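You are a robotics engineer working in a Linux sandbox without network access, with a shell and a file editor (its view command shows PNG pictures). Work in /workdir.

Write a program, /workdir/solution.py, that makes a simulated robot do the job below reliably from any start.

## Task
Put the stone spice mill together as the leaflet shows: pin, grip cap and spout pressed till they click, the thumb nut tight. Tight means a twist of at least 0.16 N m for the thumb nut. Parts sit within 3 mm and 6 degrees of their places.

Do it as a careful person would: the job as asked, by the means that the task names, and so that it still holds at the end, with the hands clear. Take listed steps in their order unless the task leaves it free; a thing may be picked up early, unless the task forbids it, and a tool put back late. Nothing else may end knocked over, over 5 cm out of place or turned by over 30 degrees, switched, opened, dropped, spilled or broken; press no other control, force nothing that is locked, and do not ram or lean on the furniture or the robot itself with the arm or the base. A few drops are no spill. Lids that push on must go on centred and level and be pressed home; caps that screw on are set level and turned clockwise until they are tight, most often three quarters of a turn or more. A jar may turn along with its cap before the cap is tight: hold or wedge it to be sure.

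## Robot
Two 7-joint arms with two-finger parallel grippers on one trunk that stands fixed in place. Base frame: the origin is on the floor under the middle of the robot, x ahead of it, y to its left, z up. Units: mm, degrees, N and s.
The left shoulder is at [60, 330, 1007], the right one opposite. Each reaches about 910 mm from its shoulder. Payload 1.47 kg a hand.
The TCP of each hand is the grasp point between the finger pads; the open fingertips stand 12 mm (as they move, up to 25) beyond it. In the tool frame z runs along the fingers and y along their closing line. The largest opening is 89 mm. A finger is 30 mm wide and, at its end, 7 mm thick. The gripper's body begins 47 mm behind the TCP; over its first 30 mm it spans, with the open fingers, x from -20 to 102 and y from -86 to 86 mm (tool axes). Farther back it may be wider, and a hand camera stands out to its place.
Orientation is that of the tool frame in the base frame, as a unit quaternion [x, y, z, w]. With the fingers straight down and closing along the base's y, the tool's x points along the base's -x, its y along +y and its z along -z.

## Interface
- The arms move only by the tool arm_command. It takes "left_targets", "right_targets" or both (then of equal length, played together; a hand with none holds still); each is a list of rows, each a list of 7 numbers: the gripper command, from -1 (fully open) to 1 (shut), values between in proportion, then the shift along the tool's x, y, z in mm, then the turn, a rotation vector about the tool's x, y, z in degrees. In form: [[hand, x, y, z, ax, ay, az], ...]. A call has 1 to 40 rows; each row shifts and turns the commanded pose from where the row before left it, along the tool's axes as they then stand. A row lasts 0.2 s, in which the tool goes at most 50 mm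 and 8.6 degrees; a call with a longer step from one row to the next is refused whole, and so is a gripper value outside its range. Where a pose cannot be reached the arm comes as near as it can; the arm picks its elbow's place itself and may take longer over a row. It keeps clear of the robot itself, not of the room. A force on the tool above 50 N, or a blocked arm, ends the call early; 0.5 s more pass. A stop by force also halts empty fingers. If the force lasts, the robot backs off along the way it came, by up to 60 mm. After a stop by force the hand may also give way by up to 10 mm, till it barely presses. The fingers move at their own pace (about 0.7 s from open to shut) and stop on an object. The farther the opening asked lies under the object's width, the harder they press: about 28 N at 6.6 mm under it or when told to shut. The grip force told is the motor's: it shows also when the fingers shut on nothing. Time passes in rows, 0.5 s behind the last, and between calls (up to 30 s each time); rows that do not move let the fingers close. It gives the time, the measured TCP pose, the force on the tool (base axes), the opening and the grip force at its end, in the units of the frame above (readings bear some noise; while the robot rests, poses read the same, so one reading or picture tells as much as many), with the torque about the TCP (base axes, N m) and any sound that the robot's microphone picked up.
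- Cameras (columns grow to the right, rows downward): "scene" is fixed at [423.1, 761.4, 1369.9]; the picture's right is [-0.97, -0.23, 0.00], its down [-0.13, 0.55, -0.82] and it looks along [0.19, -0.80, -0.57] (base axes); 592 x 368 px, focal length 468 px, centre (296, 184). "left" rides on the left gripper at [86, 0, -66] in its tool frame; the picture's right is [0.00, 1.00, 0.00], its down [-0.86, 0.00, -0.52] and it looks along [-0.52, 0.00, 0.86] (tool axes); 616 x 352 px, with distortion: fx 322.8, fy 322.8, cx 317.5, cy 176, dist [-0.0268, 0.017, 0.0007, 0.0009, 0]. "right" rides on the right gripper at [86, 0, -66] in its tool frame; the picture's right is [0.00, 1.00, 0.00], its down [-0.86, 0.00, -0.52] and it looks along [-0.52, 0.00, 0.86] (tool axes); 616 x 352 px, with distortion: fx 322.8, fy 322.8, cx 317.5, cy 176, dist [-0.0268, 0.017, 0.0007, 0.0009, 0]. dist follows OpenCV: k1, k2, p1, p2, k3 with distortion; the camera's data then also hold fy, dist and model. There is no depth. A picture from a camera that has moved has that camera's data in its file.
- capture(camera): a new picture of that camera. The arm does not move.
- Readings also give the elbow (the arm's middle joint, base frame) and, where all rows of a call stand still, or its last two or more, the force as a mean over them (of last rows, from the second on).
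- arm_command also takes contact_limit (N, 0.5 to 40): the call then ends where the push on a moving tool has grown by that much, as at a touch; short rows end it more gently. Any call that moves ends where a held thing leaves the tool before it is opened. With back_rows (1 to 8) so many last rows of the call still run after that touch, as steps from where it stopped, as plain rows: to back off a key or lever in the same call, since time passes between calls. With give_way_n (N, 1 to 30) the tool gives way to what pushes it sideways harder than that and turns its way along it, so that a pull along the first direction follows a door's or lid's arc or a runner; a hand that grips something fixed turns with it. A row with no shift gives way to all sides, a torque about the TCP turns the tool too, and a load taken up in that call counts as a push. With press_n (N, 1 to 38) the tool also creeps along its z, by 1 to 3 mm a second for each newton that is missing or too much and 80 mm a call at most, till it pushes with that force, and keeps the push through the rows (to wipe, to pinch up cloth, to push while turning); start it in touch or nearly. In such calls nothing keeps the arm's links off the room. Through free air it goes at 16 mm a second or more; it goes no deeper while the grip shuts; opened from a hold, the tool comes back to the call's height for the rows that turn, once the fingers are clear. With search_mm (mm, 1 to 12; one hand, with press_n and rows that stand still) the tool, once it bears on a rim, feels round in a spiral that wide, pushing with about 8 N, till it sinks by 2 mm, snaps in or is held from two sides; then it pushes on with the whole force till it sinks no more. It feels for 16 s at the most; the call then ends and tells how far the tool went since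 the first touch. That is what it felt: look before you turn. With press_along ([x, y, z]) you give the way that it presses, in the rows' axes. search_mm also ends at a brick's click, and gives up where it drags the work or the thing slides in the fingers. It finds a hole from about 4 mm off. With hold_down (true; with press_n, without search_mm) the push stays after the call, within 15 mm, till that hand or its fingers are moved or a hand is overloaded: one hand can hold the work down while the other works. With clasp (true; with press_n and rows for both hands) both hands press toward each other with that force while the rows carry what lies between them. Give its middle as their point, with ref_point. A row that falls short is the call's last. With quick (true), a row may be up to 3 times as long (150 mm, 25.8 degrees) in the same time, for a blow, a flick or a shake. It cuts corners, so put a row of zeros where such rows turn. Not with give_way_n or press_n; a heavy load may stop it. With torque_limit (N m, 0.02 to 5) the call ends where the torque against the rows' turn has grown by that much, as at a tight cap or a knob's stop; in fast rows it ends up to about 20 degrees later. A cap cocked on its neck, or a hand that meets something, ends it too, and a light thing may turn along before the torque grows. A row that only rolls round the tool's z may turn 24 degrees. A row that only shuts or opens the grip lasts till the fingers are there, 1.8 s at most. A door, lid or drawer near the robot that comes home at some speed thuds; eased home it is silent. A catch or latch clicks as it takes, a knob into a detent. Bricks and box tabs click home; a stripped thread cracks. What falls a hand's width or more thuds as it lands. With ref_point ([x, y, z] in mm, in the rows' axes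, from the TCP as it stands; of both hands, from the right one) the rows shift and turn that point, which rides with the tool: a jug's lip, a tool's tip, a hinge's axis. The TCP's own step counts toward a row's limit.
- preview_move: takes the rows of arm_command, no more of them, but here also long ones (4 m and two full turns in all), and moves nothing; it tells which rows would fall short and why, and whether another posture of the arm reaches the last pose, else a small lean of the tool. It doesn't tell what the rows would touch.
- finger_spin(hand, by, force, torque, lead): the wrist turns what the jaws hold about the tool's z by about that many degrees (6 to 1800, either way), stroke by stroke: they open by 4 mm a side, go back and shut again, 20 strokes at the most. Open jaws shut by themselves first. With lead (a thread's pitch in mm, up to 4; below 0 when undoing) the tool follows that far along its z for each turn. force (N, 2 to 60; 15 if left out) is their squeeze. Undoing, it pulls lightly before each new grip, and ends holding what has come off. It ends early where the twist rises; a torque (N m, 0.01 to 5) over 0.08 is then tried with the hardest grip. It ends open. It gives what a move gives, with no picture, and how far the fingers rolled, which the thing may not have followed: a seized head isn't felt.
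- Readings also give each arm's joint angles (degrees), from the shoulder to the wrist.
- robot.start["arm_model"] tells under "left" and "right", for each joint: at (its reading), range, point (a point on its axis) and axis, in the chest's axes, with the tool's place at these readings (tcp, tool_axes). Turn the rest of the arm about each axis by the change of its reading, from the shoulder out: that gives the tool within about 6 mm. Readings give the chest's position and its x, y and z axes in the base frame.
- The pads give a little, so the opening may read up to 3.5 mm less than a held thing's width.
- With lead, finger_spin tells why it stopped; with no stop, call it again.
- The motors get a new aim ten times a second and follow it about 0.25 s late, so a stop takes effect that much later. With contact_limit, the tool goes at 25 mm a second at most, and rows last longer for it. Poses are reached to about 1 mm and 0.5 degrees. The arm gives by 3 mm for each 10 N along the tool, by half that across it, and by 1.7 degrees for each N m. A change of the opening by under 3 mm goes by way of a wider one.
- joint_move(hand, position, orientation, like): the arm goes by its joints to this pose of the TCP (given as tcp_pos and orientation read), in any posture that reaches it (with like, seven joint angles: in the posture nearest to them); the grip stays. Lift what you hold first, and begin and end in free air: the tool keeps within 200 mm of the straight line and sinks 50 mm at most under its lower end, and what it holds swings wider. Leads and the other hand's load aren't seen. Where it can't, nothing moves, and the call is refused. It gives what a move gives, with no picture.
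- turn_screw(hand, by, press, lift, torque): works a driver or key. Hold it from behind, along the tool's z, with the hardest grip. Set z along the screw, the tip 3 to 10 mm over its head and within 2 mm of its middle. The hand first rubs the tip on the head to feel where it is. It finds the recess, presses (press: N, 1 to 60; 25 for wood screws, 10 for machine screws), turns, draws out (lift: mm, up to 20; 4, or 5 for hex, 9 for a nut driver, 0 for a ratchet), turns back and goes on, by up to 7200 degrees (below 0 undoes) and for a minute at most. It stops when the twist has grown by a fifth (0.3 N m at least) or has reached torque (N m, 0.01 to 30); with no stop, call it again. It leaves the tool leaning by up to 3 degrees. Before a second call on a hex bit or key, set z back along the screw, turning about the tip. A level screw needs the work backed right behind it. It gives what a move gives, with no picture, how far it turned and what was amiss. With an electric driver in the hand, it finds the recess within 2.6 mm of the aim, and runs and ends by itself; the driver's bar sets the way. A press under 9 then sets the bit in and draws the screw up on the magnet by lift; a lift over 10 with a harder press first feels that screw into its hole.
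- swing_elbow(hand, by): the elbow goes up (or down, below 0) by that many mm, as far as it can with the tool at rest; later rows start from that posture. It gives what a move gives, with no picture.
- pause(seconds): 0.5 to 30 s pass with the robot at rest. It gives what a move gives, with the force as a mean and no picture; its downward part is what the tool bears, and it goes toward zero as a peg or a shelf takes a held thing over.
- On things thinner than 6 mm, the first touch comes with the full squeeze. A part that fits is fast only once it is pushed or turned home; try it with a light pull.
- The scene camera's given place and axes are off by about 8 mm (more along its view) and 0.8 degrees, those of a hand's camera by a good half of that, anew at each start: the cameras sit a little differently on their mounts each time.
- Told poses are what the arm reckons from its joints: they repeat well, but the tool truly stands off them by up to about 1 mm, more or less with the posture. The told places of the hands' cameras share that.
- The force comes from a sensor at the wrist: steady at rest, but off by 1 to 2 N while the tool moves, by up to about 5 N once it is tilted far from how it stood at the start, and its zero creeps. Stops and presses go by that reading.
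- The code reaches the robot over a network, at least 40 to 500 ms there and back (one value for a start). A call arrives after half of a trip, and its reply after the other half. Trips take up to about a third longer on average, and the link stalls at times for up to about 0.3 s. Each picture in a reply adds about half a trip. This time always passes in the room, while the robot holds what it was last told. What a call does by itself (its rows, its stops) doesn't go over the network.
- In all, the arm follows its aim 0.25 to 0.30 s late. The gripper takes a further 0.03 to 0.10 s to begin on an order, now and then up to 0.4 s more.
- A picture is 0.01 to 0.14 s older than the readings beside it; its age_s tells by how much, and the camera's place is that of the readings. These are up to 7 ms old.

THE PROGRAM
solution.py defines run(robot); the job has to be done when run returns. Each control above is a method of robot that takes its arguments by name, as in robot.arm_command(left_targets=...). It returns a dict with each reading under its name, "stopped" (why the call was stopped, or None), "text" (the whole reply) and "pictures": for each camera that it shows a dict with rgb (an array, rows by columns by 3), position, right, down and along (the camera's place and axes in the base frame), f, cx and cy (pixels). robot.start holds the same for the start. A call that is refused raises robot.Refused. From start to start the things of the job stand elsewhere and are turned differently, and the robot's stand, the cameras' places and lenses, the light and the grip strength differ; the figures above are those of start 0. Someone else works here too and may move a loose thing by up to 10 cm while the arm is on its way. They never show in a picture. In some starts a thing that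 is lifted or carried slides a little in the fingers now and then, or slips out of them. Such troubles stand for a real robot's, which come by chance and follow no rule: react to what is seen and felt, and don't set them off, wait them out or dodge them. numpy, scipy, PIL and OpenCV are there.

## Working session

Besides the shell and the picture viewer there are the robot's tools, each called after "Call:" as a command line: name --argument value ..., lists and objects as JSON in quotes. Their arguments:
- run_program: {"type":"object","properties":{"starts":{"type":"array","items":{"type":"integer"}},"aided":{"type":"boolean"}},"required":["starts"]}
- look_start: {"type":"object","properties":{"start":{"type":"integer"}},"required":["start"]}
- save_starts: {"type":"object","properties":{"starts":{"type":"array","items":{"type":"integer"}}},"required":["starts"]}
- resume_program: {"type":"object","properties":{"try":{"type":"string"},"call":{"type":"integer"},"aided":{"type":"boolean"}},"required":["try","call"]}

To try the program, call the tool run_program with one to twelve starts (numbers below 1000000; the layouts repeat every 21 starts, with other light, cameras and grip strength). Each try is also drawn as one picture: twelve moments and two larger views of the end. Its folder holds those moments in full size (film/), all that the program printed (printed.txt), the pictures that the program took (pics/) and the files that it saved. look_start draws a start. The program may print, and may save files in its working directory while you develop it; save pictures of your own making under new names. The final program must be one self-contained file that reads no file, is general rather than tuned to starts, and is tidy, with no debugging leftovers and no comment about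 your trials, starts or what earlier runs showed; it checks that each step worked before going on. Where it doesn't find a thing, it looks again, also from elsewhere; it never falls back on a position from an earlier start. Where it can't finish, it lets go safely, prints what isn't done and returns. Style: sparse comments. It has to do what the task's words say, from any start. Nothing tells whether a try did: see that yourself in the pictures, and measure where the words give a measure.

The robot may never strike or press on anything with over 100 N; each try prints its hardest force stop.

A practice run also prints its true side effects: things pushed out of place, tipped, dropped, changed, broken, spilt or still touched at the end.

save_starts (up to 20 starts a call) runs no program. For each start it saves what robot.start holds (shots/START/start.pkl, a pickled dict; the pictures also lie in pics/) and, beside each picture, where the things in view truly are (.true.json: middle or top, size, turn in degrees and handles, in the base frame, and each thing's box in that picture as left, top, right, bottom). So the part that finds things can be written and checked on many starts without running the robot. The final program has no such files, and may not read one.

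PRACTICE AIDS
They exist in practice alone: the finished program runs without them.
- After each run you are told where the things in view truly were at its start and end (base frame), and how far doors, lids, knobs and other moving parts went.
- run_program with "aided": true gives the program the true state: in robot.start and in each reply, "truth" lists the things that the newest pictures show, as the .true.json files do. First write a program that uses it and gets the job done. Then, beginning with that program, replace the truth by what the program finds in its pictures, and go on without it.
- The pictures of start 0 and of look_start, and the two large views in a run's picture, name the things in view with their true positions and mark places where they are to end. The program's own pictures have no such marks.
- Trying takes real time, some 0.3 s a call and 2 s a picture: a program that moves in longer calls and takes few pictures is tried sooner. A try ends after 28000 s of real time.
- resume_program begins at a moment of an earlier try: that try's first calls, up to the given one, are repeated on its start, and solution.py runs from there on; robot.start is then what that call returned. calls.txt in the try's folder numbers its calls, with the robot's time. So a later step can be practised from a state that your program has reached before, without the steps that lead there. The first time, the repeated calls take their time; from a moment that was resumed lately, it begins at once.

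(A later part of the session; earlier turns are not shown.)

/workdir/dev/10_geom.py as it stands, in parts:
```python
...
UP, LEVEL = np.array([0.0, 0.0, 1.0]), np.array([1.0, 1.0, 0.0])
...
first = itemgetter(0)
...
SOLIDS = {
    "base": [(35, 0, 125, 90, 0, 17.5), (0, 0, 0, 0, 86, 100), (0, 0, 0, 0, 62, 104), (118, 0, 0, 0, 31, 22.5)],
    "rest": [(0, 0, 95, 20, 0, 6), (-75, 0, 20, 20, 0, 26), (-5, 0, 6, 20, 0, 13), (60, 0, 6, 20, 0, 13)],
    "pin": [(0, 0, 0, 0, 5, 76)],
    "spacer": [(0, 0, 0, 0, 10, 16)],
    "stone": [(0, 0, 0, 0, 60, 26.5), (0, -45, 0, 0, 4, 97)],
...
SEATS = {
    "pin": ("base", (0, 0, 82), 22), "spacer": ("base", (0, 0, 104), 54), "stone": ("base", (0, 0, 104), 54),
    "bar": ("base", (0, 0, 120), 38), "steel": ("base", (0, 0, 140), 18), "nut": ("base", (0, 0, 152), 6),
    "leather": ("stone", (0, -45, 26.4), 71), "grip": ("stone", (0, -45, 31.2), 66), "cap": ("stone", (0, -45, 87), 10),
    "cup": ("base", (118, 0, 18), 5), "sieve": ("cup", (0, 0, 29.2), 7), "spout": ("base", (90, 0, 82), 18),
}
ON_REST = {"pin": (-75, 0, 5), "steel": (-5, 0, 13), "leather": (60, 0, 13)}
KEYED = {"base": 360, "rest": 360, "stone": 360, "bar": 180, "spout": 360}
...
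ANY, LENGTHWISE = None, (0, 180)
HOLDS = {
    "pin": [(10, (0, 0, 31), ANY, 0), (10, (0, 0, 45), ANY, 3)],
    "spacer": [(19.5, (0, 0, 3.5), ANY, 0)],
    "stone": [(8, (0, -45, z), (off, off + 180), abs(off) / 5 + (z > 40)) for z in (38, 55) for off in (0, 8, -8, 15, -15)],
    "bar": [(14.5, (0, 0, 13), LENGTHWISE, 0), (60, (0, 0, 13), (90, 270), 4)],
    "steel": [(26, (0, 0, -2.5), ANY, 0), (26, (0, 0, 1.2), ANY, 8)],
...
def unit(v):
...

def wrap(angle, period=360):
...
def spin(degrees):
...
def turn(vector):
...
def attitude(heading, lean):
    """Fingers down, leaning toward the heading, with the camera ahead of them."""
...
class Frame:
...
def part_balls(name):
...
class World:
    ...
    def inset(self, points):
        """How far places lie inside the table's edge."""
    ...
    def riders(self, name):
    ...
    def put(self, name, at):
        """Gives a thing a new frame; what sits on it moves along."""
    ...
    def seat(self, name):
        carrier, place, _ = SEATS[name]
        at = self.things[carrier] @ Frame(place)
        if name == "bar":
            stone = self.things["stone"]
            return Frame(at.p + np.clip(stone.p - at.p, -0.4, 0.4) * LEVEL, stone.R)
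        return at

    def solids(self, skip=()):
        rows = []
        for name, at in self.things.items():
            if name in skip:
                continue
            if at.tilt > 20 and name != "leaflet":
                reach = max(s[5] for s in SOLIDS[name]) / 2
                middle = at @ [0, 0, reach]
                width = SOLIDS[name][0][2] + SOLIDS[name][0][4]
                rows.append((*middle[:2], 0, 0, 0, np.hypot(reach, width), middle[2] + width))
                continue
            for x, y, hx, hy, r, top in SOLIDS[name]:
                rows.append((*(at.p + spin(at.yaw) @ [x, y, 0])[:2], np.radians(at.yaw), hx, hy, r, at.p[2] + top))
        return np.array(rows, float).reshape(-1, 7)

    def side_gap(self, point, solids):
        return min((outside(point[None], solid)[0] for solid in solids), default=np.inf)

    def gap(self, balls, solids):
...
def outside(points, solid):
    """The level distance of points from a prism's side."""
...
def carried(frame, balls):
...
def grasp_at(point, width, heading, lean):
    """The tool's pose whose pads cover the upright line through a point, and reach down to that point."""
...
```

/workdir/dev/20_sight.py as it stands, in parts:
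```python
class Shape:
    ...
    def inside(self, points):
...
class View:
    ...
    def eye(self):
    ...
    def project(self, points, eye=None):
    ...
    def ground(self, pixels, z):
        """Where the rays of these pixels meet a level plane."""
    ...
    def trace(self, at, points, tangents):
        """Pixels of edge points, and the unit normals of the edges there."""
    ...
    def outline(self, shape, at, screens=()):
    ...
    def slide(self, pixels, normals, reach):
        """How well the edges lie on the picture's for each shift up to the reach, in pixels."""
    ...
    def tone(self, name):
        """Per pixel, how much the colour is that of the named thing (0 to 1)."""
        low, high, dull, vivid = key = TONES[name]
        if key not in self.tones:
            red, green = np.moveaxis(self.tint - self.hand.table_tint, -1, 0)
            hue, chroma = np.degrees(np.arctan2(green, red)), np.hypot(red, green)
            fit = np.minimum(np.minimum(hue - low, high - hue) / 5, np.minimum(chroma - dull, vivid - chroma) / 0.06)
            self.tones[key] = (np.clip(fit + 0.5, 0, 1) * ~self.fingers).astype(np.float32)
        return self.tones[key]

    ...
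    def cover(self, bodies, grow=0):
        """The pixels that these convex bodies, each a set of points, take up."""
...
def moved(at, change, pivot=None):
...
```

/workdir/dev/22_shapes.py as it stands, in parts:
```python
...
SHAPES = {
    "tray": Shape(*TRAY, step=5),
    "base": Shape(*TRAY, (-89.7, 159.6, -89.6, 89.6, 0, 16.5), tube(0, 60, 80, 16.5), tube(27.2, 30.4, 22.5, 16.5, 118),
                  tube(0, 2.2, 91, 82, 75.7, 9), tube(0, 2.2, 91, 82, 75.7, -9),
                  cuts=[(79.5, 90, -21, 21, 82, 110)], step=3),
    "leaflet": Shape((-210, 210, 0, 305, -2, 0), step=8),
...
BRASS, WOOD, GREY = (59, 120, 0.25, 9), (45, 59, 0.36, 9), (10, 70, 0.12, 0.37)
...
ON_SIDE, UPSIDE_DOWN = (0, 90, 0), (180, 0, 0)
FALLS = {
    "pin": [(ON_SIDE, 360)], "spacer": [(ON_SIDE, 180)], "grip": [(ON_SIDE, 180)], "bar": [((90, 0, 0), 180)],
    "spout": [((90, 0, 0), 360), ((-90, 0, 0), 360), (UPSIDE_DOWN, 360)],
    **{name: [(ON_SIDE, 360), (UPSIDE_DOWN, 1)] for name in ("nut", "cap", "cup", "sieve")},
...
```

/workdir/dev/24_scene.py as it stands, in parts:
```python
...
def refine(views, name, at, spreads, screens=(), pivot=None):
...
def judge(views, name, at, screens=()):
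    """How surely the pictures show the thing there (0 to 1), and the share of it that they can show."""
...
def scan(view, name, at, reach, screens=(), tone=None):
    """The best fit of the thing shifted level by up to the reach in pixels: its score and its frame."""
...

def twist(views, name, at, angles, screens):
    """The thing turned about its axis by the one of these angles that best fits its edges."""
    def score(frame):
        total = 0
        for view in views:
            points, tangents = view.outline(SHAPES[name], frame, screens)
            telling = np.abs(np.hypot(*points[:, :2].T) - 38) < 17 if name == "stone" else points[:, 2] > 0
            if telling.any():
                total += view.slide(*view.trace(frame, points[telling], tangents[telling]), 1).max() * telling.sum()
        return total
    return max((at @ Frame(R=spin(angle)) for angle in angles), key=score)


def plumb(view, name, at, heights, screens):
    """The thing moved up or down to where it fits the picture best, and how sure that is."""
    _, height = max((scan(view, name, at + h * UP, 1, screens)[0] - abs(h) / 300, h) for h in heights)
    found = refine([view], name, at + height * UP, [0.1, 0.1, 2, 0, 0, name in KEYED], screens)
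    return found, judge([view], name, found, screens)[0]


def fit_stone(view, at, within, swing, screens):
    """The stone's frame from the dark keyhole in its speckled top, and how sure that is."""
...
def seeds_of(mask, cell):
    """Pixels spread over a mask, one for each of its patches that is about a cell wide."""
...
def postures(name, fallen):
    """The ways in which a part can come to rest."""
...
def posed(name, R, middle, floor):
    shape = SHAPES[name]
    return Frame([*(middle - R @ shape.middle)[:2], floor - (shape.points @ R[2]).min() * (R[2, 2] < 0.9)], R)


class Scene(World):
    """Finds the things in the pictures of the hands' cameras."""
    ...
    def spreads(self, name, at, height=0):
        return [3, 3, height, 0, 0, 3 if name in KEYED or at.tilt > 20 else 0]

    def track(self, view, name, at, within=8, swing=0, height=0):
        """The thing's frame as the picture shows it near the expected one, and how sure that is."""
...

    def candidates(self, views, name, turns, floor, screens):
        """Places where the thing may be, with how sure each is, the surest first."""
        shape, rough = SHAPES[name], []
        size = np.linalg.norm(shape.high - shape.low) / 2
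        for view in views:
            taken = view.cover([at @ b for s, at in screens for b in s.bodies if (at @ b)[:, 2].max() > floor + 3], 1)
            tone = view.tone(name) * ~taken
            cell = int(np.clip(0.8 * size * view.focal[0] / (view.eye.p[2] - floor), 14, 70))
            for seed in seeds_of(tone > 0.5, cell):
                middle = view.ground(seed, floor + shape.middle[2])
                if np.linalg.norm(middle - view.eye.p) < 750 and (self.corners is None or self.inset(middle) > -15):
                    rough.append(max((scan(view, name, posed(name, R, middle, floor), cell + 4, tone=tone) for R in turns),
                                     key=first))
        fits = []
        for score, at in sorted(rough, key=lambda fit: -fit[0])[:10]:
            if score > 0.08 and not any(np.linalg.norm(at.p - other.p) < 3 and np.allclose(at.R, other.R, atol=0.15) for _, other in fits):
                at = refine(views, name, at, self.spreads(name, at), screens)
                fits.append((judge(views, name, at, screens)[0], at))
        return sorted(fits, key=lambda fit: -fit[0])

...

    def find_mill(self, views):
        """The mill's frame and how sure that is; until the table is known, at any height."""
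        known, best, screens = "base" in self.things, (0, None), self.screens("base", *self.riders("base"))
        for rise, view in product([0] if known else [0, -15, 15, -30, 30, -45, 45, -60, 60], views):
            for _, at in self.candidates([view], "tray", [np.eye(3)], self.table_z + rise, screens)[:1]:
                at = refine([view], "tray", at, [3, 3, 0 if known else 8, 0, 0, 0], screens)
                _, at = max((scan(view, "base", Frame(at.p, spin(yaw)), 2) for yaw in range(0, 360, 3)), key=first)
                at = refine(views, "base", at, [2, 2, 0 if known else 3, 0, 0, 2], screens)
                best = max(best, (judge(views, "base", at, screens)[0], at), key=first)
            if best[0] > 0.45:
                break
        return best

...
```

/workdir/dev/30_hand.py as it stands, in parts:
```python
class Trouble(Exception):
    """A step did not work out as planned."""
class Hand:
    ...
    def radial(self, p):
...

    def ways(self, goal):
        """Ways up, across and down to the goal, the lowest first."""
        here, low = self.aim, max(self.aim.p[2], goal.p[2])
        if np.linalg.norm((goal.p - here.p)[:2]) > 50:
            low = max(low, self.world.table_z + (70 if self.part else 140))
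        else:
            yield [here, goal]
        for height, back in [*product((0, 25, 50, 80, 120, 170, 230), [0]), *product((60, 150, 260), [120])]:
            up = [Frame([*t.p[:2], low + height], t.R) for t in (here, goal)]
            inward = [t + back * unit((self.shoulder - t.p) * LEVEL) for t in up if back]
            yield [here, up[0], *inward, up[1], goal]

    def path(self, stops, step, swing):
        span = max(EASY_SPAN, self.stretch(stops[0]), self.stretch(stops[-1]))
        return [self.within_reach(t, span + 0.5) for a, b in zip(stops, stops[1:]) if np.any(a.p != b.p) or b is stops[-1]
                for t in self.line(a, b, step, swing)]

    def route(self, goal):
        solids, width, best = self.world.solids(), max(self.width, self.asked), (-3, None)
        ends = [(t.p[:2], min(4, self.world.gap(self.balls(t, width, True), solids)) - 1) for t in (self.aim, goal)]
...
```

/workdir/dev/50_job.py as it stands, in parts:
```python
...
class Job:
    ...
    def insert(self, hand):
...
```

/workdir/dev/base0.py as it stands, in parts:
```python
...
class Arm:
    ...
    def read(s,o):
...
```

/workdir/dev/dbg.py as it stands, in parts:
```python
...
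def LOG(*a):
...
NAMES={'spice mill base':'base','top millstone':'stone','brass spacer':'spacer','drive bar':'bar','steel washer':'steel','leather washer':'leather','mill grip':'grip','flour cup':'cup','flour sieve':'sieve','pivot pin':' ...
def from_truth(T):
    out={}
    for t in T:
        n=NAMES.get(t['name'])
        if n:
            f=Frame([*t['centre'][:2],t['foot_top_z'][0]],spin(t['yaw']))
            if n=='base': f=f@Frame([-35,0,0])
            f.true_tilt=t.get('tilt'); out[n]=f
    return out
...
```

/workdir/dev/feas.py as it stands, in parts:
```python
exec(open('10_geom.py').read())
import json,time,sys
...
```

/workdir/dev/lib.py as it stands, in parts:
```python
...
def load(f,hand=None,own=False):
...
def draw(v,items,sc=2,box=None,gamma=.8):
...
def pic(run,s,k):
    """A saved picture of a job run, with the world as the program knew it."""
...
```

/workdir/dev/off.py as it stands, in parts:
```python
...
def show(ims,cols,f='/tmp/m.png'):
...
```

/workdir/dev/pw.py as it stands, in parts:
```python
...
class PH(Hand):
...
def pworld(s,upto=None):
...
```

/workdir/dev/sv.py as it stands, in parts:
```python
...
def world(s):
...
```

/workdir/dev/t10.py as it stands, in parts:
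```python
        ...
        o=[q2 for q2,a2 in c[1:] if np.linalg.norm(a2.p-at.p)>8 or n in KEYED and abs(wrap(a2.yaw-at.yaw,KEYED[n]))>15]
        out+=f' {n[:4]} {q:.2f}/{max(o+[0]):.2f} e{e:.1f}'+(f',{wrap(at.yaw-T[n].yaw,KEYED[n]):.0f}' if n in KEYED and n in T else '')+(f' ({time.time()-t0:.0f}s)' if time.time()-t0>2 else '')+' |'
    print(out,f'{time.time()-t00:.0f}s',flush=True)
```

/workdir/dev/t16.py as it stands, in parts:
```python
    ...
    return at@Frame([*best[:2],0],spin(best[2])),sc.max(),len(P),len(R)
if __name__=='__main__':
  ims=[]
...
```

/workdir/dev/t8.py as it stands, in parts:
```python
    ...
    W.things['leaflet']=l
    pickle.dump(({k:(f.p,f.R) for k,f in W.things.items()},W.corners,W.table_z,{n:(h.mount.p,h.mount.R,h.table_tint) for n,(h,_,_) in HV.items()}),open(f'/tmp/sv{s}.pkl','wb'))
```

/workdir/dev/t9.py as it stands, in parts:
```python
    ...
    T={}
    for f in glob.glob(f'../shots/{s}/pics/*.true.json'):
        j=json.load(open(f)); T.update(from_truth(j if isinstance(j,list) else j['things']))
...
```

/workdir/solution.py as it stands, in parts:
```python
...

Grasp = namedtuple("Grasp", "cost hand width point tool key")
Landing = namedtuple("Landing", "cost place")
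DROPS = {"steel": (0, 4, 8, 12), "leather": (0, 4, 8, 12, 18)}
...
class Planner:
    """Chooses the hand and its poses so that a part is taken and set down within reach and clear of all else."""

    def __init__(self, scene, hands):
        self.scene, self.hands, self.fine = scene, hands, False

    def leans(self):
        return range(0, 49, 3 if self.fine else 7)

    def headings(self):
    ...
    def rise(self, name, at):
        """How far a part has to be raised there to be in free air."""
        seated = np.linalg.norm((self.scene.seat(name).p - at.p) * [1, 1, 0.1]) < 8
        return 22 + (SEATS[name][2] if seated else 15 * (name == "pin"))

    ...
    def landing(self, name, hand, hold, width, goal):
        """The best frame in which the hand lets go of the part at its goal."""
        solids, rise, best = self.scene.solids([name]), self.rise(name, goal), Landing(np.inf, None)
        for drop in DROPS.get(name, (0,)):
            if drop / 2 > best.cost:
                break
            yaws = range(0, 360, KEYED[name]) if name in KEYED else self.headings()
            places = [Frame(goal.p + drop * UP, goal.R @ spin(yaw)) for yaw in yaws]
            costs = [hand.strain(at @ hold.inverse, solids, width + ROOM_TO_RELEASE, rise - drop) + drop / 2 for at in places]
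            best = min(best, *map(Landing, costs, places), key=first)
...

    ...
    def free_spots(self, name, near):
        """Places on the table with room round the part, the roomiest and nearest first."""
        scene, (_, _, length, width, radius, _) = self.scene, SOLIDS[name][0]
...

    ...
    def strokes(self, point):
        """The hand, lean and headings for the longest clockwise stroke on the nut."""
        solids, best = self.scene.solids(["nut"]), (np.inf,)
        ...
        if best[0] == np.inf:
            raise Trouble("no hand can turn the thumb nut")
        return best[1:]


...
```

```bash
cd /workdir/dev; export OMP_NUM_THREADS=1; cat > v1.py <<'EOF'
from lib import *
ims=[]
for s,k,n in ((0,34,'leather'),(12,44,'sieve'),(12,45,'sieve'),(3,17,'stone'),(11,10,'nut'),(11,8,'nut')):
    v,W=pic(17,s,k); t=v.truth.get(n)
    ims.append(draw(v,[v.project(t.p[None]) if t else np.array([[300.,170]])],3,70))
    print([x for x in v.o['truth'] if NAMES.get(x['name'])==n])
show(ims,3)
EOF
python3 v1.py
```

```text
[{'name': 'leather washer', 'centre': [625.0, -214.0, 737.0], 'size': [26.0, 26.0, 5.0], 'yaw': 169.0, 'tilt': 180, 'foot_top_z': [735.0, 740.0]}]
[{'name': 'flour sieve', 'centre': [637.0, -150.0, 749.0], 'size': [56.0, 56.0, 21.0], 'yaw': -85.0, 'tilt': 26, 'foot_top_z': [723.0, 775.0]}]
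[{'name': 'flour sieve', 'centre': [637.0, -150.0, 749.0], 'size': [56.0, 56.0, 21.0], 'yaw': -85.0, 'tilt': 26, 'foot_top_z': [723.0, 775.0]}]
[{'name': 'top millstone', 'centre': [870.0, 232.0, 778.0], 'size': [120.0, 120.0, 97.0], 'yaw': -123.0, 'tilt': 0, 'foot_top_z': [730.0, 827.0]}]
[{'name': 'thumb nut', 'centre': [704.0, -277.0, 739.0], 'size': [28.0, 28.0, 19.0], 'yaw': -175.0, 'tilt': 0, 'foot_top_z': [730.0, 749.0]}]
[{'name': 'thumb nut', 'centre': [704.0, -277.0, 739.0], 'size': [28.0, 28.0, 19.0], 'yaw': -175.0, 'tilt': 0, 'foot_top_z': [730.0, 749.0]}]
```

View /tmp/m.png

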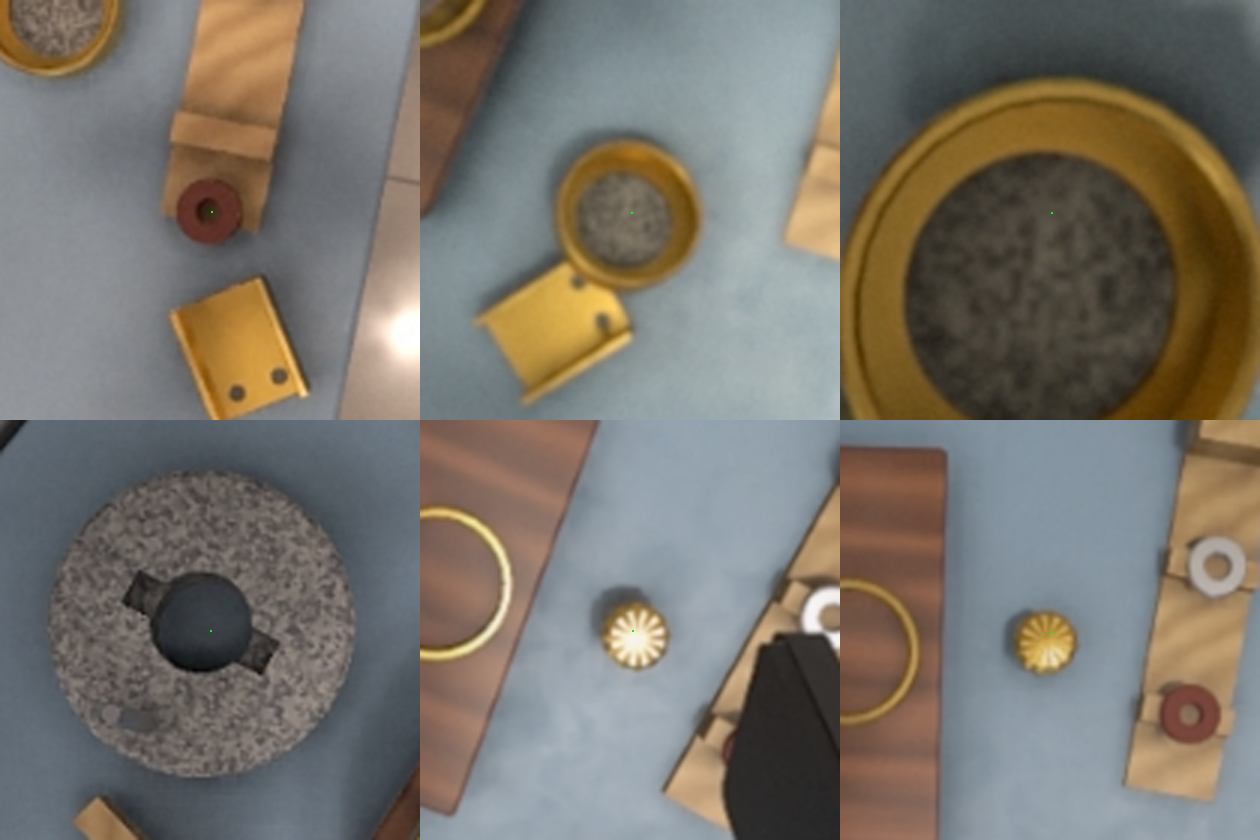

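```bash
cd /workdir/dev; export OMP_NUM_THREADS=1; ls /tmp/sv*.pkl | tr '\n' ' '; ls ../shots | tr '\n' ' '; cat > map.py <<'EOF'
from lib import *
def truth_of(s):
    T={}
    for f in glob.glob(f'../shots/{s}/pics/*.true.json'):
        j=json.load(open(f)); T.update(from_truth(j if isinstance(j,list) else j['things']))
    return T
def topmap(W,title='',sc=.55,extra=()):
    im=np.full((int(620*sc),int(1060*sc),3),255,np.uint8); px=lambda p: np.round(np.c_[(530-np.atleast_2d(p)[:,1])*sc,(1020-np.atleast_2d(p)[:,0])*sc]).astype(np.int32)
    if W.corners is not None: cv2.polylines(im,[px(W.corners)],True,(200,150,100))
    for n,at in W.things.items():
        for b in SHAPES[n].bodies: cv2.polylines(im,[cv2.convexHull(px(at@b))],True,(0,0,0))
        cv2.putText(im,n[:3],tuple(px(at.p)[0]+[6,-6]),0,.38,(0,0,255))
    for y in (330,-330): cv2.circle(im,tuple(px(np.array([60,y]))[0]),int(800*sc),(180,180,180))
    for b in extra: 
        for p in px(b): cv2.circle(im,tuple(p),1,(0,160,0))
    cv2.putText(im,str(title),(5,20),0,.7,(0,0,0)); return im
if __name__=='__main__':
    ims=[]
    for s in (1,7,8,10,13,15,16,17,18,20):
        W=Scene(730); W.things={n:a for n,a in truth_of(s).items() if n!='leaflet'}
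        if os.path.exists(f'/tmp/sv{s}.pkl'):
            th,W.corners,_,_=pickle.load(open(f'/tmp/sv{s}.pkl','rb')); W.things['leaflet']=Frame(*th['leaflet'])
        ims.append(topmap(W,s,.45))
    show(ims,3)
EOF
python3 map.py
```

```text
/tmp/sv0.pkl /tmp/sv1.pkl /tmp/sv10.pkl /tmp/sv12.pkl /tmp/sv13.pkl /tmp/sv15.pkl /tmp/sv19.pkl /tmp/sv3.pkl /tmp/sv4.pkl /tmp/sv5.pkl /tmp/sv8.pkl /tmp/sv9.pkl 0 1 10 11 12 13 14 15 16 17 18 19 2 20 3 4 5 6 7 8 9 
```

View /tmp/m.png

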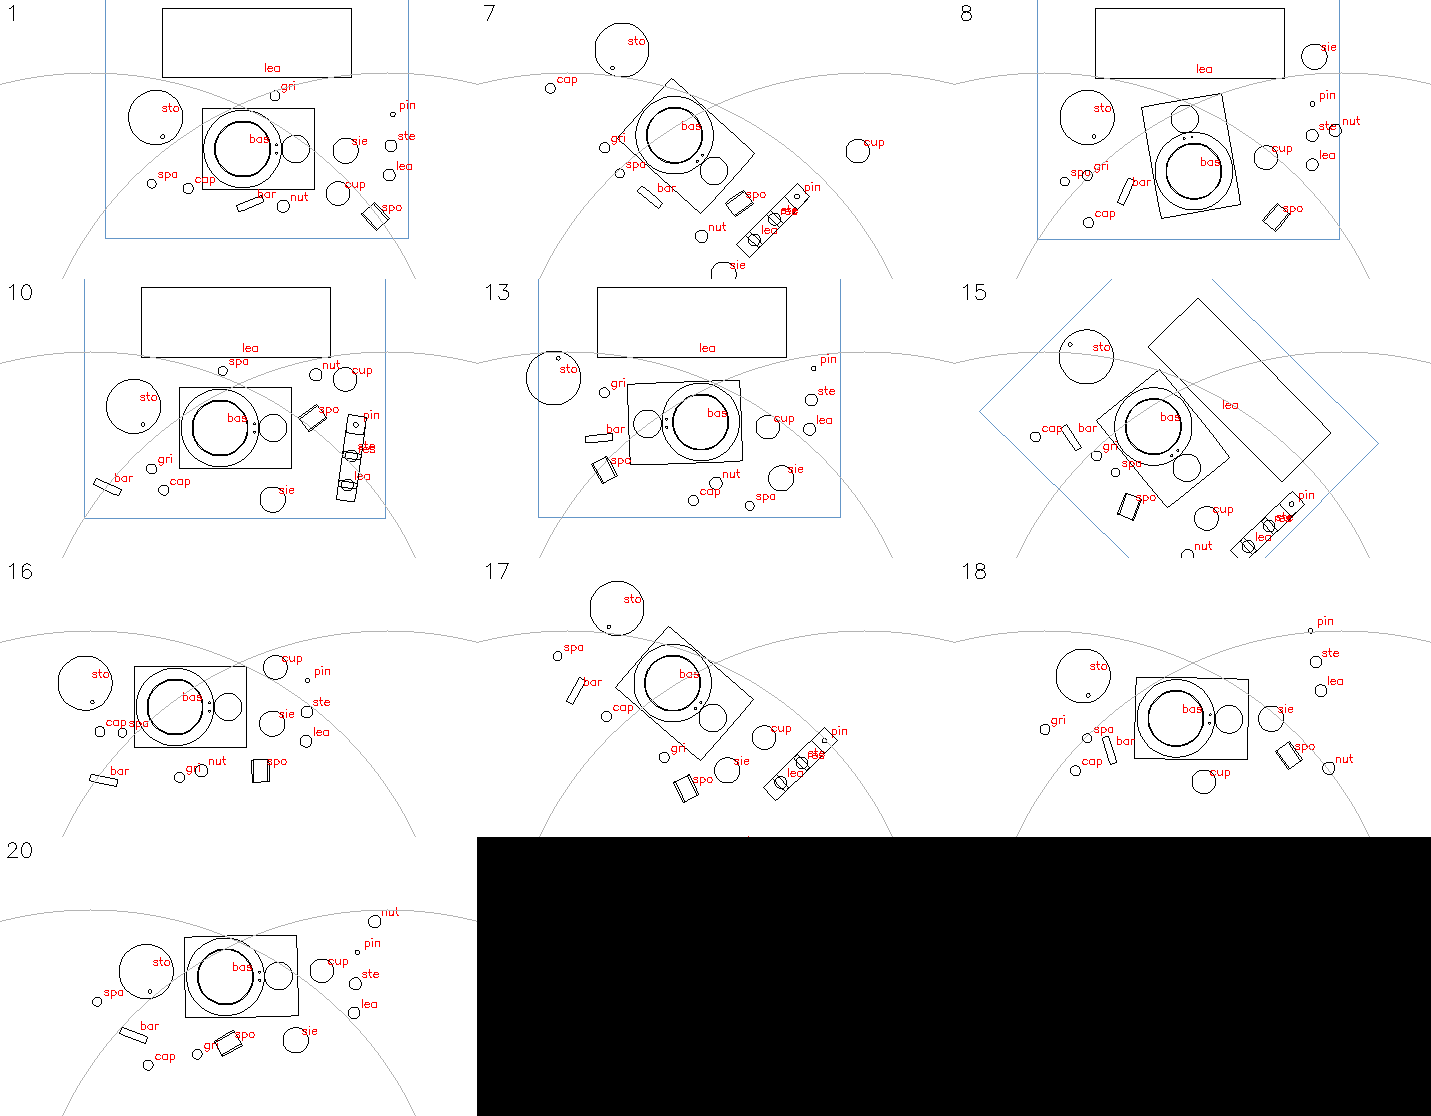

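```bash
cd /workdir/dev; export OMP_NUM_THREADS=1; mkdir -p old/v17; cp [0-9][0-9]_*.py old/v17/
cat > ed.py <<'EOF'
def sub(f,a,b):
    s=open(f).read(); assert s.count(a)==1,(f,s.count(a),a); open(f,'w').write(s.replace(a,b))
def between(f,a,b,new):
    s=open(f).read(); assert s.count(a)==1,(f,s.count(a),a); i=s.index(a); j=s.index(b,i+1) if b else len(s); open(f,'w').write(s[:i]+new+s[j:])
EOF
python3 - <<'EOF'
from ed import *
between('10_geom.py','    def solids(self, skip=()):','    def side_gap','''    def solids_of(self, name):
        """A thing's prisms: x, y, yaw, half length, half width, corner radius, top."""
        at = self.things[name]
        if at.tilt > 20 and name != "leaflet":
            points = at @ SHAPES[name].points
            (x, y), (length, width), yaw = cv2.minAreaRect(points[:, :2].astype(np.float32))
            return [(x, y, np.radians(yaw), length / 2, width / 2, 1, points[:, 2].max() + 1)]
        return [(*(at @ [x, y, top / 2])[:2], np.radians(at.yaw), hx, hy, r, (at @ [x, y, top])[2] + (hx + r) * np.radians(at.tilt))
                if name != "leaflet" else (*(at.p + spin(at.yaw) @ [x, y, 0])[:2], np.radians(at.yaw), hx, hy, r, at.p[2] + top)
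                for x, y, hx, hy, r, top in SOLIDS[name]]

    def solids(self, skip=()):
        return np.array([solid for name in self.things if name not in skip for solid in self.solids_of(name)], float).reshape(-1, 7)

''')
between('10_geom.py','    def solids_of(self, name):','    def solids(self','''    def solids_of(self, name):
        """A thing's prisms: x, y, yaw, half length, half width, corner radius, top."""
        at = self.things[name]
        if at.tilt > 6 and name not in ("leaflet", "stone"):
            points = at @ SHAPES[name].points
            (x, y), (length, width), yaw = cv2.minAreaRect(points[:, :2].astype(np.float32))
            return [(x, y, np.radians(yaw), length / 2, width / 2, 1, points[:, 2].max() + 1)]
        at = Frame(at.p, spin(at.yaw)) if name == "leaflet" else at
        return [(*(at @ [x, y, top / 2])[:2], np.radians(at.yaw), hx, hy, r, (at @ [x, y, top])[2])
                for x, y, hx, hy, r, top in SOLIDS[name]]

''')
sub('10_geom.py','''    def solids(self, skip=()):
        return''','''    def solids(self, skip=()):
        return''')
sub('20_sight.py','''            self.tones[key] = (np.clip(fit + 0.5, 0, 1) * ~self.fingers)''','''            glint = (key == BRASS) * (self.rgb.min(-1) > 190) * (red + green > 0.12)
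            self.tones[key] = (np.clip(np.maximum(fit + 0.5, glint), 0, 1) * ~self.fingers)''')
between('24_scene.py','def twist(','def plumb','''def twist(views, name, at, screens):
    """The thing turned about its axis to fit what tells its sides apart, and how sure that is."""
    def score(frame):
        total = 0
        for view in views:
            points, tangents = view.outline(SHAPES[name], frame, screens)
            telling = points[:, 2] > (30 if name == "stone" else 0)
            if telling.any():
                total += view.slide(*view.trace(frame, points[telling], tangents[telling]), 1).max() * telling.sum()
        return total

    if name == "stone":
        at, _ = max((fit_stone(view, at, 3, 90, screens) for view in views), key=itemgetter(1))
    return max((at, at @ Frame(R=spin(180))), key=score)


def settle(views, name, at, screens):
    """Tips and lifts a thing for as long as it fits the pictures better: how sure it then is, and its frame."""
    def fit(guess):
        guess = refine(views, name, guess, [3] * 6, screens, Frame(guess @ SHAPES[name].middle))
        return judge(views, name, guess, screens)[0], guess

    best = fit(at)
    for _ in range(4):
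        middle = Frame(best[1] @ SHAPES[name].middle)
        ray = unit(views[0].eye.p - middle.p)
        changes = [[*2 * ray, *16 * spin(a)[0]] for a in range(0, 360, 45)] + [[*rise * ray, 0, 0, 0] for rise in (-6, 6, 12)]
        step = max((fit(moved(best[1], change, middle)) for change in changes), key=first)
        if step[0] < best[0] + 0.02:
            break
        best = step
    return best


''')
sub('24_scene.py','its sides apart, and how sure that is.','its ends apart.')
sub('24_scene.py','(R[2, 2] < 0.9)','(R[2, 2] < 0.999)')
sub('24_scene.py','''name in KEYED or at.tilt > 20 else 0]''','''name in KEYED or at.tilt > 6 else 0]''')
between('24_scene.py','    def candidates(','    def find_mill','''    def support(self, name, place_at):
        """The highest top under a thing, and whose it is; place_at gives the thing's place at a height."""
        return max(((solid[6], other) for other in self.things if other not in (name, "leaflet") for solid in self.solids_of(other)
                    if outside(place_at(solid[6])[None], solid)[0] < 0), default=(self.table_z, None))

    def candidates(self, views, name, turns, screens, floor=None):
        """Places where the thing may be, the surest first: free on a floor, or else on top of other things."""
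        shape, rough = SHAPES[name], []
        size = np.linalg.norm(shape.high - shape.low) / 2
        for view in views:
            taken = view.cover([at @ body for other, at in screens for body in other.bodies], 1)
            tone = view.tone(name) * ~taken if floor else view.tone(name)
            cell = int(np.clip(0.8 * size * view.focal[0] / (view.eye.p[2] - self.table_z), 14, 70))
            for seed in seeds_of(tone > 0.5, cell):
                level = floor or self.support(name, lambda z: view.ground(seed, z + shape.middle[2]))[0]
                middle = view.ground(seed, level + shape.middle[2])
                if np.linalg.norm(middle - view.eye.p) < (750 if floor else 450) and (self.corners is None or self.inset(middle) > -15):
                    rough.append(max((scan(view, name, posed(name, R, middle, level), cell + 4, tone=tone) for R in turns), key=first))
        fits = []
        for score, at in sorted(rough, key=lambda fit: -fit[0])[:10 if floor else 25]:
            if score > 0.08 and not any(np.linalg.norm(at.p - other.p) < 3 and np.allclose(at.R, other.R, atol=0.15) for _, other in fits):
                at = refine(views, name, at, self.spreads(name, at), screens)
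                fits.append((judge(views, name, at, screens)[0], at))
        return sorted(fits, key=lambda fit: -fit[0])

    def overlaps(self, name, at):
        """Whether a thing in that frame would be partly inside another."""
        shape = SHAPES[name]
        points = at @ (shape.middle + 0.7 * (shape.points - shape.middle))
        return any(other.inside(place.inverse @ points).mean() > 0.06 for other, place in self.screens(name))

    def locate(self, views, name, fallen):
        """How sure the best fit of a loose thing is, and its frame; one that has fallen can be anywhere, any way up."""
        screens, fits = self.screens(name), [(0, None)]
        homes = [(2, self.things["rest"] @ Frame(ON_REST[name]))] if name in ON_REST and "rest" in self.things else []
        if fallen and name in SEATS and self.seat(name):
            homes.append((1, self.seat(name)))
        for (weight, home), view in product(homes, views):
            at = refine(views, name, self.track(view, name, home)[0], self.spreads(name, home), screens)
            if np.linalg.norm(home.p - at.p) < 3 * weight:
                fits.append((weight * judge(views, name, at, screens)[0], at))
        turns = postures(name, False) + postures(name, True) * fallen
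        for floor in (self.table_z, None)[:1 + fallen]:
            if max(fits, key=first)[0] < 0.5:
                found = self.candidates(views, name, turns, screens, floor)
                if len(views) > 1 and fallen and found and found[0][0] < 0.65 and name in SEATS:
                    found += [(sure - 0.1, at) for sure, at in (settle(views, name, at, screens) for _, at in found[:3])]
                fits += [(sure, at) for sure, at in found if not self.overlaps(name, at)]
        return max(fits, key=first)

    def find(self, views, name, least=0.28, fallen=False):
        """Notes where a loose thing is; tells whether it was found."""
        sure, at = self.locate(views, name, fallen)
        LOG("find", name, round(sure, 2), at and at.p.round(1), at and round(at.tilt), at and POSE(name, at))
        if sure < least:
            return False
        if name in FLIPPABLE and at.tilt > 90:
            at = at @ Frame([0, 0, SHAPES[name].high[2]], turn(UPSIDE_DOWN))
        if at.tilt < 7:
            at = Frame(at.p, spin(at.yaw))
            if KEYED.get(name) == 360:
                at = twist(views, name, at, self.screens(name))
        self.put(name, at)
        self.carriers[name] = self.support(name, lambda z: at.p)[1] if at.p[2] > self.table_z + 3 else None
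        return True

''')
sub('24_scene.py','[np.eye(3)], self.table_z + rise, screens)','[np.eye(3)], screens, self.table_z + rise)')
sub('22_shapes.py','''FALLS = {''','''FLIPPABLE = ("spacer", "bar", "steel", "leather", "grip")
FALLS = {''')
sub('22_shapes.py','''    "spout": [((90, 0, 0), 360), ((-90, 0, 0), 360), (UPSIDE_DOWN, 360)],''','''    "spout": [(tip, 360) for tip in ((90, 0, 0), (-90, 0, 0), ON_SIDE, (0, -90, 0), UPSIDE_DOWN)],''')
sub('10_geom.py','''        at = self.things[carrier] @ Frame(place)
        if name == "bar":''','''        if carrier not in self.things:
            return None
        at = self.things[carrier] @ Frame(place)
        if name == "bar" and "stone" in self.things:''')
between('30_hand.py','    def ways(self, goal):','    def path(','''    def ways(self, goal):
        """Ways to the goal, the lowest first; a part stays near the table for as far as there is room."""
        here, low = self.aim, max(self.aim.p[2], goal.p[2])
        if np.linalg.norm((goal.p - here.p)[:2]) > 50:
            low = max(low, self.world.table_z + (70 if self.part else 140))
        else:
            yield [here, goal]
        if self.part and goal.p[2] > here.p[2] + 70:
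            solids, size = self.world.solids(), SHAPES[self.part].high[0]
            for height, share, over in product((12, 35), np.arange(0.8, 0.1, -0.1), (0, 25)):
                bend = here + share * (goal.p - here.p) * LEVEL + height * UP
                if self.world.side_gap((bend @ self.hold).p, solids) > size + 20:
                    yield [here, here + height * UP, bend, Frame([*bend.p[:2], low + over], goal.R), goal + over * UP, goal]
        for height, back in [*product((0, 25, 50, 80, 120, 170, 230), [0]), *product((60, 150, 260), [120])]:
            up = [Frame([*t.p[:2], low + height], t.R) for t in (here, goal)]
            inward = [t + back * unit((self.shoulder - t.p) * LEVEL) for t in up if back]
            yield [here, up[0], *inward, up[1], goal]

''')
EOF
cat > 40_plan.py <<'EOF'


Grasp = namedtuple("Grasp", "cost hand width point tool key")
Landing = namedtuple("Landing", "cost place")
Move = namedtuple("Move", "cost name grasp stop slide", defaults=(np.inf, None, None, None, False))
DROPS = {"steel": (0, 4, 8, 12), "leather": (0, 4, 8, 12, 18)}
STEADY = {"pin": 4, "grip": 12, "bar": 20, "nut": 25, "stone": 25, "cap": 32, "spacer": 32}
ROOM_TO_GRASP, ROOM_TO_RELEASE = 14, 9

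# Where to take hold of the heavy things to slide them: the stone by its peg, the mill by its tray's rim.
HANDLES = {
    "stone": [(8, (0, -45, 38), ANY, 0)],
    "base": [(4, spin(a) @ [84, 0, 0] + 89 * UP, (a + 90, a + 270), 0) for a in range(45, 316, 15)],
}


def leaning(lean):
    return ((lean - 14) / 12) ** 2


def holds_of(name, at):
    """Ways to hold a part as it stands or lies."""
    if at.tilt < 6 or name == "stone":
        return HOLDS[name]
    shape = SHAPES[name]
    size = shape.high - shape.low
    if name in KEYED:
        lines = zip(at.R.T, size)
    elif at.tilt < 170:
        lines = [(np.cross(UP, at.R[:, 2]), size[0]), (at.R[:, 2], size[2])]
    else:
        lines = [(spin(a)[0], size[0]) for a in range(0, 180, 20)]
    holds = []
    for (line, width), depth in product(lines, (12, 6, 3.3, 1.2)):
        if abs(line[2]) < 0.4 and width < 70:
            across = np.degrees(np.arctan2(line[1], line[0])) - at.yaw + 90
            holds.append((width, at.inverse @ (at @ shape.middle - depth * UP), (across, across + 180), 12 / depth))
    return holds


class Planner:
    """Chooses the hand and its poses so that a part is taken and set down within reach and clear of all else."""

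    def __init__(self, scene, hands):
        self.scene, self.hands, self.fine = scene, hands, False

    def headings(self):
        return range(0, 360, 5 if self.fine else 15)

    def rise(self, name, at):
        """How far a part has to be raised there to be in free air."""
        seat = name in SEATS and self.scene.seat(name)
        seated = seat and np.linalg.norm((seat.p - at.p) * [1, 1, 0.1]) < 8
        return 22 + (SEATS[name][2] + 12 * (name == "stone") if seated else 15 * (name == "pin"))

    def grasps(self, name, at, holds=None):
        fallen, rise, found = at.tilt > 6, self.rise(name, at), []
        solids = self.scene.solids([name] * fallen)
        if name == "base":
            solids = solids[solids[:, 5] != SOLIDS["base"][1][4]]
        leans = range(-28 * fallen, 22 if name == "base" else 50, 3 if self.fine else 7)
        for hand, (index, (width, point, headings, penalty)), lean in product(self.hands, enumerate(holds or holds_of(name, at)), leans):
            for heading in headings or self.headings():
                tool = grasp_at(at @ point, width, at.yaw + heading, lean)
                cost = hand.strain(tool, solids, width + ROOM_TO_GRASP, rise) + penalty + leaning(lean)
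                if cost < np.inf:
                    found.append(Grasp(cost, hand, width, point, tool, (hand.name, index, lean, heading * (name in KEYED))))
        return sorted(found, key=first)

    def landing(self, name, hand, hold, width, goal):
        """The best frame in which the hand lets go of the part at its goal."""
        solids, rise, best = self.scene.solids([name]), self.rise(name, goal), Landing(np.inf, None)
        yaws = [0] if goal.tilt > 0.5 else range(0, 360, KEYED[name]) if name in KEYED else self.headings()
        for drop in DROPS.get(name, (0,)):
            if drop / 2 > best.cost:
                break
            places = [Frame(goal.p + drop * UP, goal.R @ spin(yaw)) for yaw in yaws]
            costs = [hand.strain(at @ hold.inverse, solids, width + ROOM_TO_RELEASE, rise - drop) + drop / 2 for at in places]
            best = min(best, *map(Landing, costs, places), key=first)
        return best

    def transfer(self, name, stop=None, grasps=None):
        """The best direct way to take a part to a stop, or else to its seat."""
        at, best, known = self.scene.things[name], Move(), {}
        for grasp in self.grasps(name, at) if grasps is None else grasps:
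            if grasp.cost >= best.cost:
                break
            if grasp.key not in known:
                known[grasp.key] = self.landing(name, grasp.hand, grasp.tool.inverse @ at, grasp.width, stop or self.scene.seat(name)).cost
            best = min(best, Move(grasp.cost + known[grasp.key], name, grasp, stop), key=first)
        return best

    def free_spots(self, name, near, shun=None):
        """Places on the table with room round the part, the roomiest and nearest first."""
        scene, (_, _, length, width, radius, _) = self.scene, SOLIDS[name][0]
        radius += np.hypot(length, width)
        axes = [np.arange(a, b, 10) for a, b in zip(scene.corners.min(0), scene.corners.max(0))]
        grid = np.stack(np.meshgrid(*axes, scene.table_z), -1).reshape(-1, 3)
        room = np.min([outside(grid, solid) for solid in scene.solids([name])] + [scene.inset(grid) + 5], 0) - radius
        if shun is not None:
            room = np.minimum(room, np.linalg.norm(grid - shun, axis=1) - 100)
        far = np.min([np.linalg.norm((grid - hand.shoulder)[:, :2], axis=1) for hand in self.hands], 0)
        cost = np.linalg.norm(grid - near, axis=1) / 25 + np.maximum(0, far - 620) / 4 - np.minimum(room, 55)
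        spots = []
        for index in np.argsort(cost):
            if room[index] > 12 and far[index] > 380 and all(np.linalg.norm(grid[index] - other) > 70 for other in spots):
                spots.append(grid[index])
        return spots

    def supposing(self, name, at, then):
        """What a plan would cost if the thing stood in that frame."""
        before = dict(self.scene.things)
        self.scene.put(name, at)
        cost = then()
        self.scene.things = before
        return cost

    def relay(self, name):
        """The cheapest way by a stop on the table."""
        at, best = self.scene.things[name], Move()
        grasps = self.grasps(name, at)
        for spot in self.free_spots(name, (at.p + self.scene.seat(name).p) / 2)[:7 if grasps else 0]:
            for yaw in range(0, KEYED.get(name, 1), 30):
                move = self.transfer(name, Frame(spot, spin(yaw)), grasps)
                if move.cost + 8 < best.cost:
                    onward = self.supposing(name, move.stop, lambda: self.transfer(name).cost)
                    best = min(best, move._replace(cost=move.cost + 8 + min(onward, 150)), key=first)
            if best.cost < 35:
                break
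        return best

    def righting(self, name):
        """The move that turns a fallen part upright, or nearly so, or at least sets it down ready for that."""
        scene, at, best = self.scene, self.scene.things[name], Move()
        solids, spots = scene.solids([name]), self.free_spots(name, at.p)[:4]
        for grasp, lean in product(self.grasps(name, at), range(-42, 57, 7)):
            hand, hold = grasp.hand, grasp.tool.inverse @ at
            tilt = Frame(R=attitude(0, lean) @ hold.R).tilt
            tilt = min(tilt, 180 - tilt) if name in FLIPPABLE else tilt
            gain = tilt / 2 if tilt < STEADY.get(name, 45) else tilt / 2 - 10 if tilt < at.tilt - 68 else 90
            cost = grasp.cost + gain + leaning(lean) / 3
            if cost >= best.cost or gain == 90 and abs(tilt - at.tilt) > 4:
                continue
            for (rank, spot), bearing in product(enumerate(spots), range(-120, 121, 30)):
                stop = posed(name, attitude(hand.radial(spot) + bearing, lean) @ hold.R, spot, scene.table_z)
                outward = (tilt > 60) * (1 + stop.R[:, 2] @ spin(hand.radial(spot))[:, 0])
                strain = hand.strain(stop @ hold.inverse, solids, grasp.width + ROOM_TO_RELEASE, 30)
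                best = min(best, Move(cost + strain + rank + 8 * outward, name, grasp, stop), key=first)
        return best

    def access(self, name):
        """What it costs to get at a part and on with it."""
        at = self.scene.things[name]
        return self.transfer(name).cost if at.tilt < 6 else min((grasp.cost for grasp in self.grasps(name, at)), default=np.inf)

    def clearing(self, name):
        """The move that takes a loose part out of this one's way."""
        scene, at, best = self.scene, self.scene.things[name], Move()
        for other, place in list(scene.things.items()):
            if other in SEATS and other != name and not scene.carriers.get(other) and np.linalg.norm(place.p - at.p) < 130:
                grasps = self.grasps(other, place) if place.tilt < 6 else []
                for spot in self.free_spots(other, place.p, at.p)[:3 if grasps else 0]:
                    move = self.transfer(other, Frame(spot, place.R), grasps)
                    if move.cost < best.cost:
                        onward = self.supposing(other, move.stop, lambda: self.access(name))
                        best = min(best, move._replace(cost=move.cost + onward + 15), key=first)
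        return best

    def sliding(self, thing, name, distances, turns):
        """The slide of the stone or the mill along the table that best brings a part within reach."""
        scene, at, best = self.scene, self.scene.things[thing], Move()
        others, grasps = scene.solids([thing, *scene.riders(thing)]), self.grasps(thing, at, HANDLES[thing])[:40]
        rim = part_balls(thing)[part_balls(thing)[:, 2] > 0] * [1, 1, 0, 0] + [0, 0, 3, 0]
        room = min(2.5, scene.gap(carried(at, rim), others)) - 0.5
        for distance, angle, direction in product(distances, turns, range(0, 360, 30)):
            way = [Frame(at.p + t * distance * spin(direction)[:, 0], spin(t * angle) @ at.R) for t in (0.3, 0.6, 1, 1.15)]
            if scene.inset(way[-1].p) < 60 or any(scene.gap(carried(frame, rim), others) < room for frame in way):
                continue
            stop = way[2]
            for grasp in grasps:
                pull = unit((stop @ grasp.point - at @ grasp.point) * LEVEL) @ unit((at @ grasp.point - at.p) * LEVEL)
                cost = grasp.cost + distance / 10 + abs(angle) / 5 + 8 * (1 - pull) + grasp.hand.strain(stop @ at.inverse @ grasp.tool, others, grasp.width + 14, 70)
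                if cost < best.cost:
                    onward = self.supposing(thing, stop, lambda: self.access(name))
                    best = min(best, Move(cost + onward + 20, thing, grasp, stop, True), key=first)
                    break
        return best

    def choose(self, name):
        """The next move for a part; the roundabout ones are tried only while nothing easy has turned up."""
        plain = [(self.righting, 80)] if self.scene.things[name].tilt > 6 else [(self.transfer, 25), (self.relay, 45)]
        options = [(plan, fine, enough) for plan, enough in plain for fine in (False, True)]
        options += [(self.clearing, False, 60), (lambda name: self.sliding("base", name, (25, 42), (0,)), False, 80)]
        if name == "stone":
            options.insert(-2, (lambda name: self.sliding(name, name, (40, 80, 130), (0, 35, -35, 70, -70)), False, 70))
        best = Move()
        for plan, self.fine, enough in options:
            best = min(best, plan(name)._replace(), key=first)
            if best.cost < enough:
                break
        self.fine = True
        LOG("plan", name, round(best.cost, 1), best.name, best.grasp and (best.grasp.key, round(best.grasp.hand.bearing(best.grasp.tool))), best.stop and (best.stop.p.round(), round(best.stop.tilt)), best.slide)
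        return best

    def strokes(self, point):
        """The hand, lean and headings for the longest clockwise stroke on the nut."""
        solids, best = self.scene.solids(["nut"]), (np.inf,)
        for hand, lean in product(self.hands, range(0, 31, 6)):
            headings = hand.radial(point) + np.arange(130, -131, -5)
            strains = np.array([hand.strain(grasp_at(point, 27, h, lean), solids, 27 + ROOM_TO_RELEASE, 25) for h in headings])
            for a, b in combinations(range(len(headings)), 2):
                best = min(best, (strains[a:b + 1].max() + lean / 10 + 500 / (b - a), hand, lean, headings[a], headings[b]), key=first)
        if best[0] == np.inf:
            raise Trouble("no hand can turn the thumb nut")
        return best[1:]
EOF
sed -i 's/plan(name)._replace()/plan(name)/' 40_plan.py
cat >> dbg.py <<'EOF'
def POSE(name,at):
    t=_TR.get(name)
    return '' if t is None or not hasattr(t,'mid') else f'true d{(t.mid-at@((SHAPES[name].low+SHAPES[name].high)/2)).round(1)} tilt{t.true_tilt}'
EOF
sed -i "s/f.true_tilt=t.get('tilt'); out\[n\]=f/f.true_tilt=t.get('tilt'); f.mid=np.array(t['centre'],float); out[n]=f/" dbg.py
cat > t13.py <<'EOF'
from pw import *
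from map import truth_of
import glob
def anyworld(s):
    if os.path.exists(f'/tmp/sv{s}.pkl'): return pworld(s)[:2]
    f=sorted(glob.glob(f'../runs/0*_start{s}/p010.pkl'))
    if f: W=pic(int(f[-1].split('/')[2][:3]),s,10)[1]; W.carriers={}; W.things.update({n:a for n,a in truth_of(s).items() if n!='leaflet'})
    else:
        W=Scene(730); T=truth_of(s); W.things={n:a for n,a in T.items() if n!='leaflet'}; W0=pworld(15 if s in('7','17') else 0)[0]; W.corners=W0.corners; W.things['leaflet']=W0.things['leaflet']
        if 'rest' not in T: W.things['rest']=Frame([0,0,730],spin(Frame(R=np.eye(3)).yaw+np.degrees(np.arctan2(*(T['leather'].p-T['pin'].p)[1::-1])))); W.things['rest'].p[:2]=(T['steel'].p+W.things['rest'].R@[5,0,0])[:2]
    W.table_z=730
    return W,Planner(W,[PH(n,W) for n in ('left','right')])
if __name__=='__main__':
  for s in sys.argv[1:]:
    W,P=anyworld(s); out=f'{s}: '; t00=time.time()
    for n in SEATS:
        t0=time.time()
        for k in range(4):
            m=P.choose(n)
            if m.grasp is None: out+=f'{n} FAIL'; break
            if m.cost>22 or m.stop: out+=f'{m.name} {m.cost:.0f} {m.grasp.key} b{m.grasp.hand.bearing(m.grasp.tool):.0f}'.replace("'",'')
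            if m.stop is None: break
            out+=f' {"SLIDE" if m.slide else "to"} {(m.stop.p-W.things[m.name].p)[:2].round()} y{wrap(m.stop.yaw-W.things[m.name].yaw):.0f} THEN '; W.put(m.name,m.stop)
        out+=f' ({time.time()-t0:.0f}s)'*(time.time()-t0>4)+' | '
        W.things[n]=W.seat(n); W.carriers[n]=SEATS[n][0]
        if n=='nut': h,l,a,b=P.strokes(W.seat(n).p+5*UP); out+=f'strokes {h.name[0]} L{l} {a-b:.0f} | '; W.things[n]=W.seat(n)-7.5*UP
    print(out,f'{time.time()-t00:.0f}s',flush=True)
EOF
(timeout 550 python3 t13.py 13 10 7 17 > /tmp/a.txt 2>&1 &  timeout 550 python3 t13.py 8 1 15 16 18 20 19 > /tmp/b.txt 2>&1; wait); cat /tmp/a.txt /tmp/b.txt
```

```text
Traceback (most recent call last):
  File "/workdir/dev/t13.py", line 19, in <module>
    m=P.choose(n)
  File "/workdir/dev/40_plan.py", line 198, in choose
    best = min(best, plan(name), key=first)
                     ~~~~^^^^^^
  File "/workdir/dev/40_plan.py", line 85, in transfer
    for grasp in self.grasps(name, at) if grasps is None else grasps:
                 ~~~~~~~~~~~^^^^^^^^^^
  File "/workdir/dev/40_plan.py", line 58, in grasps
    solids = self.scene.solids([name] * fallen)
                               ~~~~~~~^~~~~~~~
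TypeError: can't multiply sequence by non-int of type 'numpy.bool'
Traceback (most recent call last):
  File "/workdir/dev/t13.py", line 19, in <module>
    m=P.choose(n)
  File "/workdir/dev/40_plan.py", line 198, in choose
    best = min(best, plan(name), key=first)
                     ~~~~^^^^^^
  File "/workdir/dev/40_plan.py", line 85, in transfer
    for grasp in self.grasps(name, at) if grasps is None else grasps:
                 ~~~~~~~~~~~^^^^^^^^^^
  File "/workdir/dev/40_plan.py", line 58, in grasps
    solids = self.scene.solids([name] * fallen)
                               ~~~~~~~^~~~~~~~
TypeError: can't multiply sequence by non-int of type 'numpy.bool'
```

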